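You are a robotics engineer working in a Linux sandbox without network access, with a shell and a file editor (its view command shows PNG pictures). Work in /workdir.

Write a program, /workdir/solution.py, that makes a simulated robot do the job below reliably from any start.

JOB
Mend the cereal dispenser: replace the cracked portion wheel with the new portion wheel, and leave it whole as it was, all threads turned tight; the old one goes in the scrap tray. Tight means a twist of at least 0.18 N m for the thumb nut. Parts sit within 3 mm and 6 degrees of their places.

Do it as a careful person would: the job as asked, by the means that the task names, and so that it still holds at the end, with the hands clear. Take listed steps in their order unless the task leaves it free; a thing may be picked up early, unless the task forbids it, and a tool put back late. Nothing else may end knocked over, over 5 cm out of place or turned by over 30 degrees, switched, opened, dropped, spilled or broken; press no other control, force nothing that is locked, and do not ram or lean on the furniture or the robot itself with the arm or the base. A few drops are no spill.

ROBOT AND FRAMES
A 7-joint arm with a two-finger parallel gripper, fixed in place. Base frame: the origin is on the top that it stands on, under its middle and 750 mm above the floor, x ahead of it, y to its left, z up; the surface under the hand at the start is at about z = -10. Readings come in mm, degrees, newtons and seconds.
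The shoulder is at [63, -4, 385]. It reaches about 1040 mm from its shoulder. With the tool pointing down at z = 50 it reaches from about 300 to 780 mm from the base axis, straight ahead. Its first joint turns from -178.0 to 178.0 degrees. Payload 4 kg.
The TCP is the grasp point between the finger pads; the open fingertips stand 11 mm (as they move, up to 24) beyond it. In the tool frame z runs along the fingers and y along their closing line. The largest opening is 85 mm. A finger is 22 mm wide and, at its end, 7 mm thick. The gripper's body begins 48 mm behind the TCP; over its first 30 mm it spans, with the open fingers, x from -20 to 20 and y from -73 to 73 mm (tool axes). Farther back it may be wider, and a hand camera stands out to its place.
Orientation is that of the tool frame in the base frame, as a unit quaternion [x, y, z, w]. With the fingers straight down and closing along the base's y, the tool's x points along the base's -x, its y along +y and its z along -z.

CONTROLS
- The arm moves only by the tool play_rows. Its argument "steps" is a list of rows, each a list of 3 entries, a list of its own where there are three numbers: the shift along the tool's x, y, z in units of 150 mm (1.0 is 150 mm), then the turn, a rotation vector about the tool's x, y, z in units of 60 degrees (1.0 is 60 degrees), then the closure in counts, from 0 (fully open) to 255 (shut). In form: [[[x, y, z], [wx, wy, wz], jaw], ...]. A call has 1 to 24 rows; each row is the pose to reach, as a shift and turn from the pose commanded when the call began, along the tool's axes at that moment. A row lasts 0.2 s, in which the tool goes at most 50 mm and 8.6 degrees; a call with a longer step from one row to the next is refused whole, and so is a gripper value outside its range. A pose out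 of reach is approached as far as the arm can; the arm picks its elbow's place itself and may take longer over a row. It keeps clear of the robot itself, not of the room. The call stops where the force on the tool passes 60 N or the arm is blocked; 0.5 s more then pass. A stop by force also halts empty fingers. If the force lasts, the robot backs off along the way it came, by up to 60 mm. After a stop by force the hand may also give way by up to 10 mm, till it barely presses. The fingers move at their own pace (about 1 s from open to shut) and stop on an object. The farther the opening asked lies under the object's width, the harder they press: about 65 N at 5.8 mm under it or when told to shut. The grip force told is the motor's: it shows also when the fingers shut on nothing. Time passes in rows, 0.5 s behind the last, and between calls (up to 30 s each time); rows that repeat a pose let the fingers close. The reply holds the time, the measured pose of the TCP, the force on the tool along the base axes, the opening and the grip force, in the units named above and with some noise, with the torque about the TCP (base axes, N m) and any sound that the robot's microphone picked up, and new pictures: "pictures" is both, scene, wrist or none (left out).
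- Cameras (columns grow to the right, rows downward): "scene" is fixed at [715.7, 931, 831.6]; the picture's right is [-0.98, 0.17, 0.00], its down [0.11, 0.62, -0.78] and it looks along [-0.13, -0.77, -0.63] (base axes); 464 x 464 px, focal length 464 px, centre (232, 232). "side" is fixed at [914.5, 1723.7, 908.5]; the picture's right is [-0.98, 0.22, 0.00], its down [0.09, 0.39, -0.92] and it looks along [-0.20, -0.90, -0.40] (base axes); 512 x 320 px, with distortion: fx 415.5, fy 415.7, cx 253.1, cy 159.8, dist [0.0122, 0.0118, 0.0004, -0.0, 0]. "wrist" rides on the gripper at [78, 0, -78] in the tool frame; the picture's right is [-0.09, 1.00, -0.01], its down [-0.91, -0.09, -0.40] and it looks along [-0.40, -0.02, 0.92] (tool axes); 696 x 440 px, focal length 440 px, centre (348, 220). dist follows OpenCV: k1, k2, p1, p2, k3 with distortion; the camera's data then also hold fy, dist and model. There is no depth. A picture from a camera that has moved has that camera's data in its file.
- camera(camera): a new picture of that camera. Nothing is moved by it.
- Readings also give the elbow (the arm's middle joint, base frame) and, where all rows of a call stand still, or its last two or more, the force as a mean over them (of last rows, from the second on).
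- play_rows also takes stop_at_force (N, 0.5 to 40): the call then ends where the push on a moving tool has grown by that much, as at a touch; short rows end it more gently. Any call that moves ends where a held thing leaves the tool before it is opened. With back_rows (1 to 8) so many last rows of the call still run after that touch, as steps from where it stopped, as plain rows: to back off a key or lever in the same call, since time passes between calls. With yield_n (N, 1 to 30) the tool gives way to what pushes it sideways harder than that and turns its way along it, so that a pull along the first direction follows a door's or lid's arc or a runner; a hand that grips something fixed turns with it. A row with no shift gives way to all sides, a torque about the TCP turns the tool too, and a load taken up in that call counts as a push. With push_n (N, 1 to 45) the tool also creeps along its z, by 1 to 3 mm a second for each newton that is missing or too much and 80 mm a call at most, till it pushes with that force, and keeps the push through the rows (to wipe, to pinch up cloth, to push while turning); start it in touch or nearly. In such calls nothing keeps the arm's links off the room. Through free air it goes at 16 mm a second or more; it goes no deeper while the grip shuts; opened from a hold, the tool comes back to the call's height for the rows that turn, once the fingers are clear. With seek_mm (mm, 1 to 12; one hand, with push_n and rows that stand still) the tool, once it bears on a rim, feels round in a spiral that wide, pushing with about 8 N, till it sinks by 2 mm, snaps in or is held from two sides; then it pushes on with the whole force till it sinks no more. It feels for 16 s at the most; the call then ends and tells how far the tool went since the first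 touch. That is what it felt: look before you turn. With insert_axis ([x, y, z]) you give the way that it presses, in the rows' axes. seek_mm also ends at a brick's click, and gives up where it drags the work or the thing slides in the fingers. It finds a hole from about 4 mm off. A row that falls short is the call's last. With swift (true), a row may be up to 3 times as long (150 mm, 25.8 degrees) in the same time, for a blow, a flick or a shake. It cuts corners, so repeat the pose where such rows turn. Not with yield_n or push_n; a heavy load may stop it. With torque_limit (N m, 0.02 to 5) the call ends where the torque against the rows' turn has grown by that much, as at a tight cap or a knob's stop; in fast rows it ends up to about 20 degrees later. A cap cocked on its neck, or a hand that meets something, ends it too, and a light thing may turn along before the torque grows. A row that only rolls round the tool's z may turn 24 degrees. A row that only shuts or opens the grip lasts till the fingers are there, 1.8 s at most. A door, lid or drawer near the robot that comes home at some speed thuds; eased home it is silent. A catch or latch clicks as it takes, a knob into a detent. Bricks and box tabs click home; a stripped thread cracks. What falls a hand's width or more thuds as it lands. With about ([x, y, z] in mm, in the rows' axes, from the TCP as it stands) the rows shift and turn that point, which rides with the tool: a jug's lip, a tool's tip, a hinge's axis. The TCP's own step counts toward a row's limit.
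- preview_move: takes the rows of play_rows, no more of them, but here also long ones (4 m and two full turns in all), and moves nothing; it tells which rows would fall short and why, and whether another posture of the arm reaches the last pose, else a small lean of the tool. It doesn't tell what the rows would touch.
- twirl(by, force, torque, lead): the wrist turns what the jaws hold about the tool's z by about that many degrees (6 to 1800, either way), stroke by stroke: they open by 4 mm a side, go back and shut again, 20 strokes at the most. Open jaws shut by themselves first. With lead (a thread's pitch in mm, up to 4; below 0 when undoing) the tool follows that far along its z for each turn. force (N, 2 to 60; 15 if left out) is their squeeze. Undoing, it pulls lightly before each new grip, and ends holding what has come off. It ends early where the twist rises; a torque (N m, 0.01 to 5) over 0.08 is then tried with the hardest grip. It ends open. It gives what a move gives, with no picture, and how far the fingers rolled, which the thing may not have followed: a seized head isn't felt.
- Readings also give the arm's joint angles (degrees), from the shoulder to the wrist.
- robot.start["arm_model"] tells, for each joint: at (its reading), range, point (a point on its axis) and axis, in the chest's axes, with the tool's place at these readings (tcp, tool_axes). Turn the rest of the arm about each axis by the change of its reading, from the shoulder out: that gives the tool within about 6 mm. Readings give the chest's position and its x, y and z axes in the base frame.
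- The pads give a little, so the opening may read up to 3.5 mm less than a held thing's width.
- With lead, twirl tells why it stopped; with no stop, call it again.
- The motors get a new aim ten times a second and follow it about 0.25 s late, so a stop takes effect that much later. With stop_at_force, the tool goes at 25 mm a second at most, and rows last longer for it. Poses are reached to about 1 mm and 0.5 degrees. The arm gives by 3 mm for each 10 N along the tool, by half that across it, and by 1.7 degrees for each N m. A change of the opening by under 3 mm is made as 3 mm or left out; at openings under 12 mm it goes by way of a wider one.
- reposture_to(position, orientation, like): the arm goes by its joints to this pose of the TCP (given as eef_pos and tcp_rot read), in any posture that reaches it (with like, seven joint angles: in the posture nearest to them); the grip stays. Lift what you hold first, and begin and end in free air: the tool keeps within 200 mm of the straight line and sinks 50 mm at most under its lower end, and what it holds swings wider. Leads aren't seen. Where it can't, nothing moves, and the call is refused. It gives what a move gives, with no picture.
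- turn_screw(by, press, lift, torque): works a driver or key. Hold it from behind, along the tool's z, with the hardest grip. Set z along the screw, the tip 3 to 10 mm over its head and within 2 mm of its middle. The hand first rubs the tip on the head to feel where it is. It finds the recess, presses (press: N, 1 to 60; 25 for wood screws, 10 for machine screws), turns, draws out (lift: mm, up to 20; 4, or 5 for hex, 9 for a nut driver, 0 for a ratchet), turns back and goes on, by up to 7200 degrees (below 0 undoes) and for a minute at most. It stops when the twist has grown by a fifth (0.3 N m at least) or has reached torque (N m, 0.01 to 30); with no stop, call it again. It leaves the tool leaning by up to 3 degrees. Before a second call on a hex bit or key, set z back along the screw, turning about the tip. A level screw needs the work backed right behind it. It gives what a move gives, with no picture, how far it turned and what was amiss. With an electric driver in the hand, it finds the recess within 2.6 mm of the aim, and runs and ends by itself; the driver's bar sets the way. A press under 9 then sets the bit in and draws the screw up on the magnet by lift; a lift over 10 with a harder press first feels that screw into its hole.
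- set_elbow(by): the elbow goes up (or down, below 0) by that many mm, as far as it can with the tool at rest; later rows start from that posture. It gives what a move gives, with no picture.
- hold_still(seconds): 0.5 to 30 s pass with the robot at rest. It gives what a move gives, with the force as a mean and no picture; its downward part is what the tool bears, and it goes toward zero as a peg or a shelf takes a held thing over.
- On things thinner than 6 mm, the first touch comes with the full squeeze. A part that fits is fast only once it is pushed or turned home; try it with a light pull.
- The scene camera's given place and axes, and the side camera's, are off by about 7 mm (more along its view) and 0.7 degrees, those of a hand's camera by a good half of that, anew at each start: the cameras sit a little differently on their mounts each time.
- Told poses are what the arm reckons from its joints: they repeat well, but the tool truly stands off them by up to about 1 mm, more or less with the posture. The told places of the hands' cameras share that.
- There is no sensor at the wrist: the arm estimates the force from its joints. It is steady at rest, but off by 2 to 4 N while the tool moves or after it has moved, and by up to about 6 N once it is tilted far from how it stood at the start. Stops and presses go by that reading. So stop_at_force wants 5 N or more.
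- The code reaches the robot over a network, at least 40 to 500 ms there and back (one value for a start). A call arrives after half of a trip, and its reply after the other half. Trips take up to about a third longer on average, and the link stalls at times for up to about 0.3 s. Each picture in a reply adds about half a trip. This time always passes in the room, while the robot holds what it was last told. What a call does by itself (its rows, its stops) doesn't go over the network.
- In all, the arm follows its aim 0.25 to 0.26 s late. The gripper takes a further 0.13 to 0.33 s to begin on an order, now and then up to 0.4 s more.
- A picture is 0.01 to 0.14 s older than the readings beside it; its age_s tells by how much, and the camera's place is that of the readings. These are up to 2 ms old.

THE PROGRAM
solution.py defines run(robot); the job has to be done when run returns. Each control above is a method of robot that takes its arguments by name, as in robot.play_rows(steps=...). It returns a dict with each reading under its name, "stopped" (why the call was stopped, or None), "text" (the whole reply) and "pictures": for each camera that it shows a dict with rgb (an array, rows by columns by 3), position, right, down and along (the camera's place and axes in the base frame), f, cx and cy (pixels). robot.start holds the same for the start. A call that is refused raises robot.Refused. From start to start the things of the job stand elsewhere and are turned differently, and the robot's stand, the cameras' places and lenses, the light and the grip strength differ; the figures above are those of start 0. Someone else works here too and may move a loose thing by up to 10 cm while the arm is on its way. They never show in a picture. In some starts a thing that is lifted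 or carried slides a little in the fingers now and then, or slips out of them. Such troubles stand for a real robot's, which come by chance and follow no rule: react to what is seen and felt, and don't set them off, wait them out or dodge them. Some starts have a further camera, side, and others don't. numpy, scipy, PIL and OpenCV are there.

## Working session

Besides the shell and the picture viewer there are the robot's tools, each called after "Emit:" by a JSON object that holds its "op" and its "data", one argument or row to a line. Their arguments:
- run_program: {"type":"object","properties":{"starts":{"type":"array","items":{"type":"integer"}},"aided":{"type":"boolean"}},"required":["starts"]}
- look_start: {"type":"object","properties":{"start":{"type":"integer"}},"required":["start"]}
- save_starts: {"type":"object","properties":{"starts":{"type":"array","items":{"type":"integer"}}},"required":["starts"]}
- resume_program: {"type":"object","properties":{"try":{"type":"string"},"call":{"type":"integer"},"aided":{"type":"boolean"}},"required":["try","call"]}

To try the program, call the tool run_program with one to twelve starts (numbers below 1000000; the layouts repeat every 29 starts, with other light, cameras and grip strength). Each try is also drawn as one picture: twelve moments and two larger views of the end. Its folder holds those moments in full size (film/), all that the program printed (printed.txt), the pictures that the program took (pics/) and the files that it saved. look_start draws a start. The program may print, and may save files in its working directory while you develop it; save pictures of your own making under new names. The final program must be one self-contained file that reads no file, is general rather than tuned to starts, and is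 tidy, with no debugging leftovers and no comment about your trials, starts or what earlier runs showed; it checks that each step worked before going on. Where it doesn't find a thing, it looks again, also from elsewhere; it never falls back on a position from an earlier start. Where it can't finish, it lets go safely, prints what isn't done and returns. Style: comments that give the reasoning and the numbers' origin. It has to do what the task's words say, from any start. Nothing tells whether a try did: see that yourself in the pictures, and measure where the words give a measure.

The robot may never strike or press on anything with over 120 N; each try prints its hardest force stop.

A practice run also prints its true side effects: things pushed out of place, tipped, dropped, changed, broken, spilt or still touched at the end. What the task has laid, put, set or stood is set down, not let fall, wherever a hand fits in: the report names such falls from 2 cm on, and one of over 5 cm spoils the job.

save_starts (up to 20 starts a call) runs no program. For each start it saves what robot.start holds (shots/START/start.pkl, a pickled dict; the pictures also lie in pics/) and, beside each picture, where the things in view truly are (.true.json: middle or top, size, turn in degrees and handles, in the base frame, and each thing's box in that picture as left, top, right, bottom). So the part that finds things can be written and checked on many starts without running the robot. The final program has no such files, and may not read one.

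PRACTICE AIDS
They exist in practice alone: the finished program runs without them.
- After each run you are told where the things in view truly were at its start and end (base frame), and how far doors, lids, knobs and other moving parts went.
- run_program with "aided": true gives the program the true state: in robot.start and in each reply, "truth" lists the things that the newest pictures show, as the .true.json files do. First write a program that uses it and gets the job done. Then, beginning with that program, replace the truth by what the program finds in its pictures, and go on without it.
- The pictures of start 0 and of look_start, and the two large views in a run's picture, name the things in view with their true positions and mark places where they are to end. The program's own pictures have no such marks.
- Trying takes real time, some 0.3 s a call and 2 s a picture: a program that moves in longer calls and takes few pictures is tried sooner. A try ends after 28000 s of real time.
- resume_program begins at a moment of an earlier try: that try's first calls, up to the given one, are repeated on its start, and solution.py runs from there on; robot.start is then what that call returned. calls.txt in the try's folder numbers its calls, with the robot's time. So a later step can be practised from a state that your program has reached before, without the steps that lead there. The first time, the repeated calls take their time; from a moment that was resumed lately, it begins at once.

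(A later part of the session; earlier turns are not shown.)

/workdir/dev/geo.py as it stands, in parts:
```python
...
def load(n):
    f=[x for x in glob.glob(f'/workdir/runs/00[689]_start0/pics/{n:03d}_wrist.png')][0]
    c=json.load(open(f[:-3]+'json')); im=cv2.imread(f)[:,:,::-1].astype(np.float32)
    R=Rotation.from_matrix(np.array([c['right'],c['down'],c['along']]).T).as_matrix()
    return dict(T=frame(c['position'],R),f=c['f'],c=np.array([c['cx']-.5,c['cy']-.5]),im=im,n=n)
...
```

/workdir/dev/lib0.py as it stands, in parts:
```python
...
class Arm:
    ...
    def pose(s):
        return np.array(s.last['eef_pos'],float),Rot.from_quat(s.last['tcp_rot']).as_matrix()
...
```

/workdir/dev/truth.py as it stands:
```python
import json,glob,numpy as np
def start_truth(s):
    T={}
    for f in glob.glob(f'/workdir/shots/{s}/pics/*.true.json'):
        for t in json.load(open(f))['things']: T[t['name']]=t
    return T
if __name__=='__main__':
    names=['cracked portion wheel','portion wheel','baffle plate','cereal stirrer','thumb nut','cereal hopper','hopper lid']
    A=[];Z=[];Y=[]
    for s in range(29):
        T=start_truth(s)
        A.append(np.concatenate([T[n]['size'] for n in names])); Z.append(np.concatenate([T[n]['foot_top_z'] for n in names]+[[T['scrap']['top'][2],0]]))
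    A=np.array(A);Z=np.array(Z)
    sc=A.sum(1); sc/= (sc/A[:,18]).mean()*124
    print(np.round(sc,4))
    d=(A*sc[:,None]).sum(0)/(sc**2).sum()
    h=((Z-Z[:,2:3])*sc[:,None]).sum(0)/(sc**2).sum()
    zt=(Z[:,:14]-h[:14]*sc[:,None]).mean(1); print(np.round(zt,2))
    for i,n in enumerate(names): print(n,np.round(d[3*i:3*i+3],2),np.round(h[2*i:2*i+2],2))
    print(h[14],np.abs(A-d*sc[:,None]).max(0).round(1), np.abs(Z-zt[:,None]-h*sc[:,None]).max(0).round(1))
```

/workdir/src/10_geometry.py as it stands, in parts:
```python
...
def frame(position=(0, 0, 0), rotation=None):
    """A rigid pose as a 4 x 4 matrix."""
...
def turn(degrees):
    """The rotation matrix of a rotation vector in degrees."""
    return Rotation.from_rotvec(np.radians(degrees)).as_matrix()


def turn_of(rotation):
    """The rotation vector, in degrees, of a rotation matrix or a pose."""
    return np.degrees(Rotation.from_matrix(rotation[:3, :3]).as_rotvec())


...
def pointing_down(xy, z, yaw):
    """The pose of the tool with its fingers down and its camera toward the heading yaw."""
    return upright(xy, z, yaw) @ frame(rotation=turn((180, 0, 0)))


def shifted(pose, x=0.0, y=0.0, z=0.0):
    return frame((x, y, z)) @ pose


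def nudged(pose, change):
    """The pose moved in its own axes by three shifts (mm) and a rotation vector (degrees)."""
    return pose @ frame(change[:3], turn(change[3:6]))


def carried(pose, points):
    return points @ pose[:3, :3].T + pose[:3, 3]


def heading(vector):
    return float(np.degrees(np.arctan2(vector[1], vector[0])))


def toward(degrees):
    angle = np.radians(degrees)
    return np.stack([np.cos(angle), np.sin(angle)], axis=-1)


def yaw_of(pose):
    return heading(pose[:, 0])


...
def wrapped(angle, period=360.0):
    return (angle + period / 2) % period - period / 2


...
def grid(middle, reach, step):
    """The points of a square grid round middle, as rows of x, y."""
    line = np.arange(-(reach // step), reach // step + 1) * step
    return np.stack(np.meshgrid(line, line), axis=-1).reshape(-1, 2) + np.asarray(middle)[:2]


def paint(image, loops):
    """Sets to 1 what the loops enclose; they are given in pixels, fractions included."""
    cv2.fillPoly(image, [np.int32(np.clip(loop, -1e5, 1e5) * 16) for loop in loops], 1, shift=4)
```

View /workdir/v/m.png

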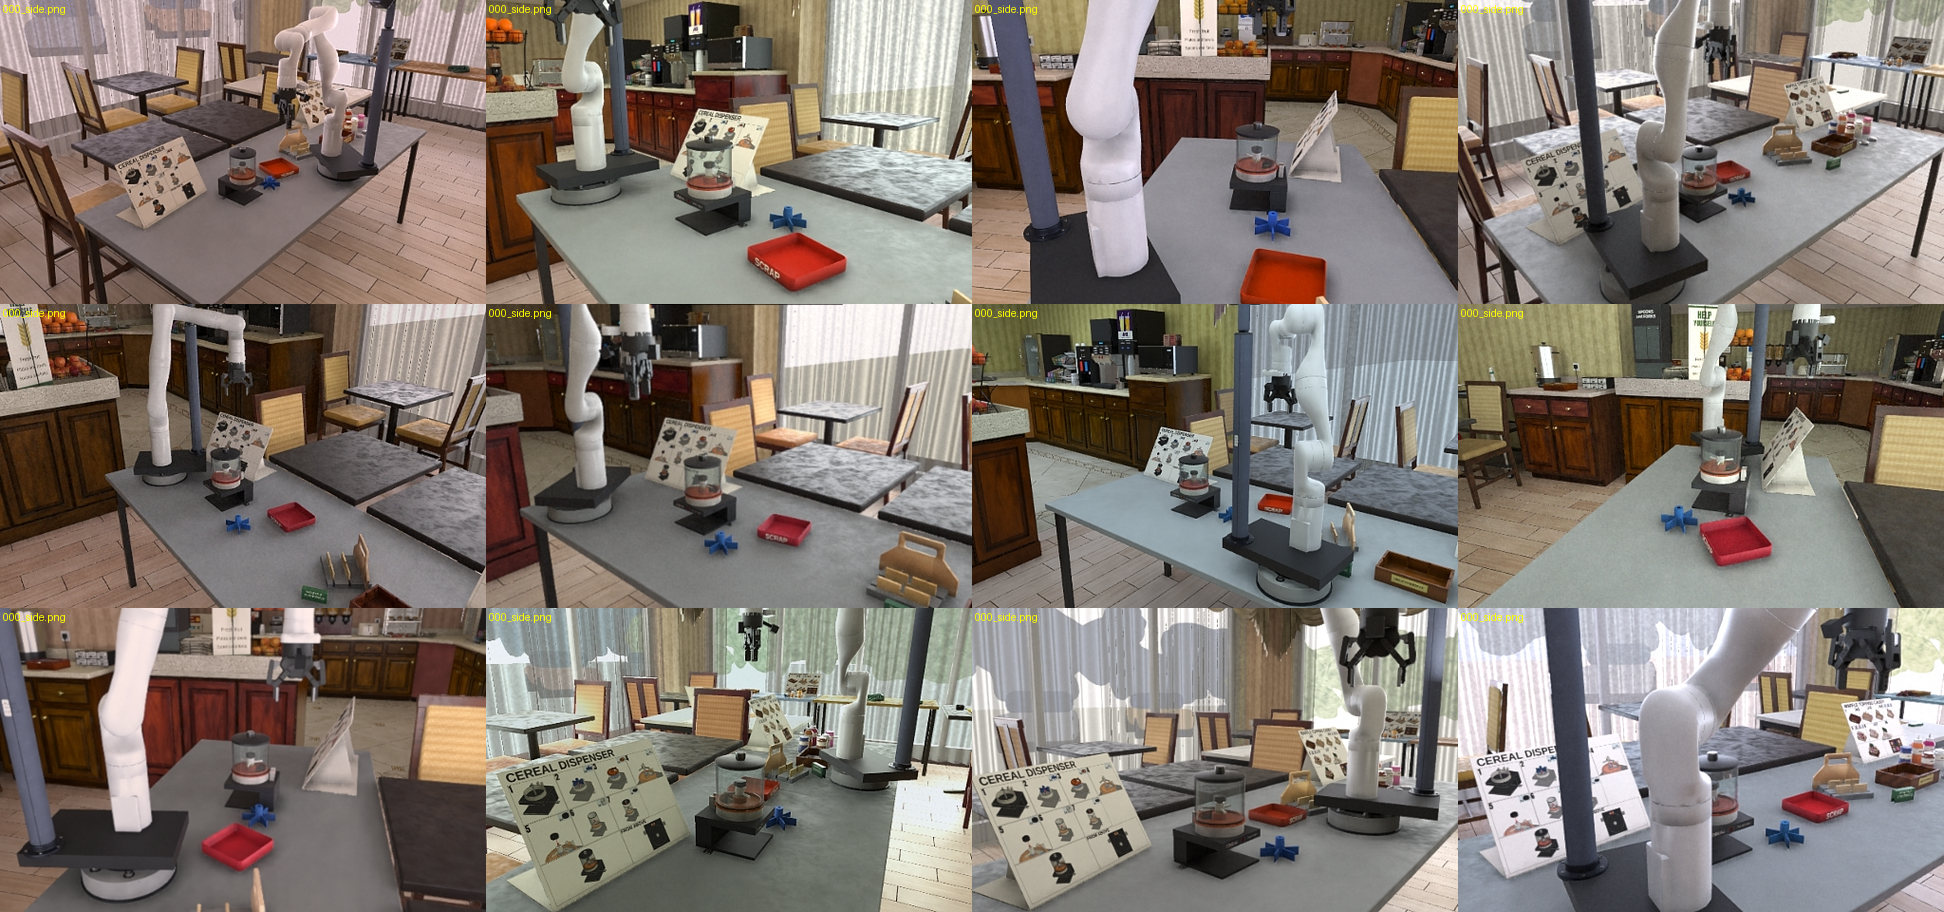

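```bash
cd /workdir && cat > src/25_parts.py <<'E'


def dark(rgb):
    return -rgb.max(-1)


def white(rgb):
    return rgb.min(-1)


def red(rgb):
    return rgb[..., 0] - (rgb[..., 1] + rgb[..., 2]) / 2


def blue(rgb):
    return rgb[..., 2] - rgb[..., 0]


def yellow(rgb):
    return rgb[..., :2].min(-1) - rgb[..., 2] - np.maximum(rgb[..., 0] - 1.5 * rgb[..., 1], 0) / 2
E
cat > src/30_view.py <<'E'


# ---------------------------------------------------------------- seeing

class View:
    """A picture together with the camera that took it."""

    def __init__(self, picture):
        axes = np.column_stack([picture["right"], picture["down"], picture["along"]])
        self.told = self.pose = frame(picture["position"], Rotation.from_matrix(axes).as_matrix())
        self.rgb = np.float32(picture["rgb"])
        self.focal = np.array([picture["f"], picture.get("fy", picture["f"])])
        self.centre = np.array([picture["cx"], picture["cy"]]) - 0.5  # counted from a pixel's middle
        self.bend = picture.get("dist", (0, 0))[:2]  # the further terms stay under a pixel
        self.open = np.ones(self.rgb.shape[:2], np.float32)

    def pixels(self, points, pose=None):
        seen = carried(inv(self.pose if pose is None else pose), points)
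        flat = seen[..., :2] / np.maximum(seen[..., 2:], 1e-3)
        spread = np.minimum((flat ** 2).sum(-1, keepdims=True), 1.5)
        return flat * (1 + self.bend[0] * spread + self.bend[1] * spread ** 2) * self.focal + self.centre

    def hide_fingers(self, tool, width):
        """Marks the pixels that the fingers cover: a pad 22 by 7 mm, and the wider link behind it."""
        cover = np.zeros(self.open.shape, np.uint8)
        tip = finger_tip(width)
        for side in (-1, 1):
            corners = np.array([(x, side * (width / 2 + y), tip + z) for x in (-12, 12)
                                for y, z in ((-0.8, 1.5), (9, 1.5), (20, -14), (24, -60), (-0.8, -60))])
            paint(cover, [cv2.convexHull(np.float32(self.pixels(carried(tool, corners))))[:, 0]])
        self.open = np.float32(1 - cover)

    def level(self, image, cells, z):
        """The image as it lies on the level z, at an array of x, y cells."""
        return sample(image, self.pixels(np.dstack([cells, np.full(cells.shape[:2], z)])))


def sample(image, pixels):
    """The image's values at a two-dimensional array of pixels; 0 outside it."""
    pixels = np.float32(np.clip(pixels, -9, 9999))
    return cv2.remap(image, pixels[..., 0], pixels[..., 1], cv2.INTER_LINEAR)


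def dispenser_guesses(views):
    """Likely places of the dispenser in pictures from afar, the likeliest first.

    From the side it is a dark lid over an orange band over a white cup on a dark base.
    """
    places = grid((300, 0), 850, 10)
    places = places[np.abs(norm(places - BASE, axis=1) - 520) < 300]
    total = np.zeros(len(places))
    for view in views:
        rgb = cv2.GaussianBlur(view.rgb, (0, 0), 0.8) / np.median(view.rgb.reshape(-1, 3), axis=0)
        offset = view.pose[:2, 3] - places
        facing = np.degrees(np.arctan2(offset[:, 1], offset[:, 0]))[:, None]
        front, all_round = facing + np.linspace(-70, 70, 9), facing + np.arange(0, 360, 30)
        best = np.zeros(len(places))
        for scale in (0.88, 0.92, 0.96, 1.0, 1.04):  # covers the sizes and the table's height
            def ring(radius, z, angles):
                return view.level(rgb, places[:, None] + scale * radius * toward(angles), scale * z)
            band, cup = ring(63, 122, front), ring(64, 103, front)
            lid, base = ring(48, 234, all_round), ring(76, 88, front)
            bright = np.maximum(white(cup), 0.05)
            signs = (red(band) / (band.max(-1) + 0.1) / 0.4, (bright - base.max(-1)) / (bright + 0.2) / 0.5,
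                     (1 - lid.max(-1)) / 0.5, 1 - np.ptp(lid, axis=-1) / 0.3, 1 - red(cup) / bright)
            best = np.maximum(best, np.prod([np.clip(sign, 0, 1).mean(1) for sign in signs], axis=0))
        total += best
    guesses = []
    while len(guesses) < 4 and total.max() > 0:
        guesses.append(places[total.argmax()])
        total[norm(places - guesses[-1], axis=1) < 120] = 0
    return guesses
E
cat > src/40_arm.py <<'E'


# ---------------------------------------------------------------- the arm

# From robot.start["arm_model"]: the first joint's axis, the shoulder's height, the wrist's centre
# behind the TCP, and how near and far it can be from the shoulder (243 and 735, less a reserve).
BASE, SHOULDER_Z, WRIST, NEAREST, FARTHEST = np.array([60.0, 0.0]), 385.0, 309.5, 256.0, 724.0
WIDEST = 85.0


class Trouble(Exception):
    """A step has not worked out."""


def finger_tip(width):
    """How far the tips stand beyond the TCP: they swing on 57 mm links, from 11 mm open to 24 shut."""
    return np.sqrt(57 ** 2 - (width / 2 - 5.5) ** 2) - 32.7


def wrist_of(tool):
    """The wrist's centre, counted from the shoulder."""
    return tool[:3, 3] - WRIST * tool[:3, 2] - (*BASE, SHOULDER_Z)


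def in_reach(tool):
    return NEAREST <= norm(wrist_of(tool)) <= FARTHEST


def drawn_in(tool):
    """The pose, shifted on its level as far as it takes to come within reach."""
    wrist = wrist_of(tool)
    out = norm(wrist[:2])
    allowed = np.clip(out, NEAREST + 1, np.sqrt((FARTHEST - 1) ** 2 - wrist[2] ** 2))
    return shifted(tool, *(wrist[:2] * (allowed / out - 1)))


def bearing(place):
    return heading(place[:2] - BASE)


def twist_of(tool):
    """The tool's heading against the arm's, which is about the last joint's angle."""
    return wrapped(yaw_of(tool) - bearing(tool[:2, 3]))


def sweep(start, end, start_twist, step=45.0):
    """Poses from start to end, one for each row.

    They go round the base, as the arm can't pass close by it, and never take the
    last joint through its end.
    """
    def terms(tool, twist):
        lean = turn_of(tool @ inv(pointing_down((0, 0), 0, yaw_of(tool))))
        return np.array([norm(tool[:2, 3] - BASE), bearing(tool[:2, 3]), tool[2, 3], twist, *lean])
    first, last = terms(start, start_twist), terms(end, twist_of(end))
    change = last - first
    length = norm([change[0], np.radians(change[1]) * max(first[0], last[0]), change[2]])
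    count = int(max(length / step, norm([change[1] + change[3], *change[4:]]) / 7.8)) + 1
    poses = []
    for radius, angle, z, twist, *lean in np.linspace(first, last, count + 1)[1:]:
        rotation = turn(lean) @ pointing_down((0, 0), 0, angle + twist)[:3, :3]
        poses.append(frame((*(BASE + radius * toward(angle)), z), rotation))
    return poses


class Arm:
    """Moves by poses in the base frame. aim is the pose last commanded, pose the one measured."""

    def __init__(self, robot):
        self.robot = robot
        self.note(robot.start)
        self.aim, self.opening = self.pose, WIDEST

    def note(self, reply):
        self.reply, self.width = reply, reply["width"]
        self.pose = frame(reply["eef_pos"], Rotation.from_quat(reply["tcp_rot"]).as_matrix())

    @property
    def twist(self):
        joint = self.reply["joint angles"][6]
        return joint + wrapped(twist_of(self.aim) - joint)

    def send(self, changes, **options):
        """One call of rows, each a shift and a turn in the tool's axes. True if it ran to its end."""
        jaw = int(np.clip(round(255 * (1 - self.opening / WIDEST)), 0, 255))
        steps = [[list(row[:3] / 150), list(row[3:] / 60), jaw] for row in np.array(changes, float)]
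        self.note(self.robot.play_rows(steps=steps, **options))
        done = not self.reply["stopped"] and "out of reach" not in self.reply["text"]
        self.aim = nudged(self.aim, changes[-1]) if done and "push_n" not in options else self.pose
        return done

    def follow(self, poses, **options):
        for first in range(0, len(poses), 22):  # 22 rows turn by less than half a turn
            rows = [inv(self.aim) @ pose for pose in poses[first:first + 22]]
            if not self.send([np.r_[row[:3, 3], turn_of(row)] for row in rows], **options):
                return False
        return True

    def go(self, *stations, step=45.0):
        """Moves through free air."""
        poses, twist = [self.aim], self.twist
        for station in stations:
            poses += sweep(poses[-1], station, twist, step)
            twist = twist_of(station)
        if not self.follow(poses[1:] + poses[-1:]):
            raise Trouble("the arm did not arrive: " + (self.reply["stopped"] or "out of reach"))

    def unfold(self):
        """Brings the elbow up and the last joint off its end, so that the hand can turn either way."""
        place = self.pose[:3, 3]
        twist = np.clip(self.twist, -110, 110)
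        tool = drawn_in(pointing_down(place, max(place[2], 430), bearing(place) + twist))
        if self.reply["joint angles"][1] > 0:
            self.go(tool)
            return
        like = [bearing(place), 20, 0, 80, 0, 80, float(twist)]
        self.note(self.robot.reposture_to(position=list(tool[:3, 3]), like=like,
                                          orientation=list(Rotation.from_matrix(tool[:3, :3]).as_quat())))
        self.aim = self.pose
E
cat > dev/all.py <<'E'
import glob,sys,pickle,json
sys.path.insert(0,'/workdir/dev')
from truth import start_truth
for _f in sorted(glob.glob('/workdir/src/*.py')):
    exec(compile(open(_f).read(),_f,'exec'))
np.set_printoptions(suppress=True,precision=2,linewidth=170)
E
cat > /tmp/a.py <<'E'
exec(open('/workdir/dev/all.py').read())
import time
for s in range(29):
    d=pickle.load(open(f'shots/{s}/start.pkl','rb')); D=np.array(start_truth(s)['hopper lid']['centre'][:2])
    t=time.time()
    print(s,[[round(norm(g-D)) for g in dispenser_guesses([View(d['pictures'][k]) for k in ks])] for ks in (['scene'],['side'],['scene','side'])],round(time.time()-t,1))
E
python /tmp/a.py
```

```text
0 [[8, 545, 642, 494], [36, 924, 356, 990], [8, 545, 642, 494]] 2.6
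1 [[19, 685, 711, 633], [23, 593, 459, 558], [19, 593, 459, 653]] 2.5
2 [[18, 1032, 732, 1173], [18, 125, 979, 1008], [15, 1032, 736, 1157]] 2.5
3 [[17, 490, 553, 719], [14, 815, 899, 709], [17, 815, 899, 490]] 2.6
4 [[32, 457, 655, 743], [27, 1151, 809, 843], [27, 457, 1151, 809]] 2.5
5 [[24, 637, 763, 1077], [9, 781, 860, 724], [24, 637, 781, 763]] 2.6
6 [[18, 634, 578, 739], [8, 877, 979, 843], [18, 881, 979, 843]] 2.6
7 [[7, 452, 774, 115], [6, 909, 1125, 1059], [7, 452, 774, 909]] 2.5
8 [[7, 569, 1072, 545], [8, 144, 598, 915], [7, 569, 1072, 545]] 2.5
9 [[8, 962, 603, 1046], [5, 880, 719, 633], [8, 880, 719, 962]] 2.6
10 [[3, 582, 580, 534], [3, 130, 764, 593], [3, 609, 580, 122]] 2.5
11 [[6, 789, 792, 840], [4, 591, 696, 673], [6, 789, 591, 696]] 2.5
12 [[2, 1135, 995, 1180], [10, 662, 376, 510], [2, 1135, 995, 1180]] 2.5
13 [[23, 538, 479, 412], [14, 1037, 412, 1021], [23, 1037, 412, 1021]] 2.5
14 [[20, 930, 1072, 791], [3, 974, 164, 380], [20, 930, 752, 1072]] 2.5
15 [[17, 573, 639, 700], [22, 1031, 918, 1086], [17, 1031, 700, 918]] 2.5
16 [[537, 573, 1209, 988], [12, 659, 611, 920], [12, 537, 573, 654]] 2.5
17 [[18, 632, 1067, 1243], [4, 582, 487, 583], [18, 632, 1067, 539]] 2.5
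18 [[24, 780, 597, 772], [19, 484, 122, 898], [24, 484, 122, 773]] 2.6
19 [[12, 162, 379, 508], [12, 1043, 810, 790], [12, 1043, 810, 790]] 2.5
20 [[14, 514, 669, 555], [14, 166, 516, 1166], [14, 514, 669, 555]] 2.5
21 [[19, 552, 509, 509], [7, 683, 792, 842], [11, 683, 792, 552]] 2.5
22 [[4, 497, 535, 449], [23, 650, 1039, 782], [4, 497, 650, 1039]] 2.5
23 [[9, 512, 686, 1163], [59, 404, 342, 302], [9, 404, 128, 512]] 2.5
24 [[22, 730, 485, 562], [25, 117, 145, 1021], [22, 730, 478, 140]] 2.5
25 [[12, 455, 485, 593], [32, 335, 789, 101], [22, 455, 335, 485]] 2.5
26 [[6, 565, 276, 490], [45, 148, 342, 827], [6, 120, 580, 276]] 2.5
27 [[54, 830, 761, 961], [13, 724, 160, 617], [54, 724, 830, 761]] 2.5
28 [[26, 1082, 933, 498], [4, 581, 657, 673], [26, 1082, 581, 933]] 2.5
```

```bash
cd /workdir && cat > dev/harness.py <<'E'


# ---- development harness
import pickle, traceback, time as _time
np.set_printoptions(suppress=True, precision=2, linewidth=170)
class _Tap:
    def __init__(s, robot):
        s._r = robot; s.start = robot.start; s.Refused = robot.Refused; s.log = [('start', {}, robot.start)]
        s.truth = {t['name']: t for t in robot.start.get('truth', [])}
    def __getattr__(s, name):
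        def call(**kw):
            r = getattr(s._r, name)(**kw)
            s.log.append((name, kw, r))
            s.truth.update({t['name']: t for t in r.get('truth', []) or []})
            for line in r['text'].split('\n'):
                if line.startswith(('sound', 'heard')): print('   [%d] %s' % (len(s.log) - 1, line))
            if r['stopped']: print('   [%d] t=%.0f STOP %s' % (len(s.log) - 1, r['time'], r['stopped'][:150]))
            return r
        return call
_run = run
def dbg(*a):
    print('   [%d] t=%.0f' % (len(TAP.log) - 1, TAP.log[-1][2].get('time', -1)), *a)
def run(robot):
    global TAP
    TAP = _Tap(robot); t0 = _time.time()
    try:
        _run(TAP)
    except Exception:
        print('CRASH', traceback.format_exc())
    print('real %.0f s, cpu %.0f, calls %d' % (_time.time() - t0, _time.process_time(), len(TAP.log) - 1))
    log = []
    for n, kw, r in TAP.log:
        r = dict(r); r['pictures'] = {k: {a: b for a, b in p.items() if a != 'rgb'} for k, p in (r.get('pictures') or {}).items()}
        log.append((n, kw, r))
    pickle.dump(log, open('log.pkl', 'wb'))
E
cat > dev/s1.py <<'E'
def run(robot):
    arm=Arm(robot)
    mount=inv(arm.pose)@View(robot.start['pictures']['wrist']).told
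    D=dispenser_guesses([View(p) for k,p in robot.start['pictures'].items() if k!='wrist'])[0]
    T=np.array(robot.truth['hopper lid']['centre'][:2]); print(list(robot.start['pictures']),D-T)
    if norm(D-T)>70: D=T
    def viewing(target,distance,twist,lean=0):
        b=bearing(target)
        R=turn((*(lean*toward(b)),0))@pointing_down((0,0),0,b+twist)[:3,:3]
        return drawn_in(frame(target-R@(mount[:3,3]+distance*mount[:3,2]),R))
    def shot(tool):
        arm.go(tool); robot.camera(camera='wrist'); dbg(arm.pose[:3,3],arm.reply['joint angles'],round(arm.twist),arm.reply['elbow'])
    arm.unfold(); dbg(arm.reply['joint angles'])
    side=np.sign(arm.twist)
    def wide(side):
        b=bearing(D)-side*20
        shot(drawn_in(pointing_down(BASE+470*toward(b),450,b+side*70)))
    shot(viewing(np.r_[D,225],300,side*110)); D=T
    wide(side)
    for tw,lean,d in((80,20,220),(0,0,190),(-80,20,220),(-110,0,300)):
        shot(viewing(np.r_[D,225],d,side*tw,lean*side))
    wide(-side)
    shot(viewing(np.r_[D,225],220,-side*30,-20*side))
E
cat src/*.py dev/s1.py dev/harness.py > solution.py
```

```text
(no output)
```

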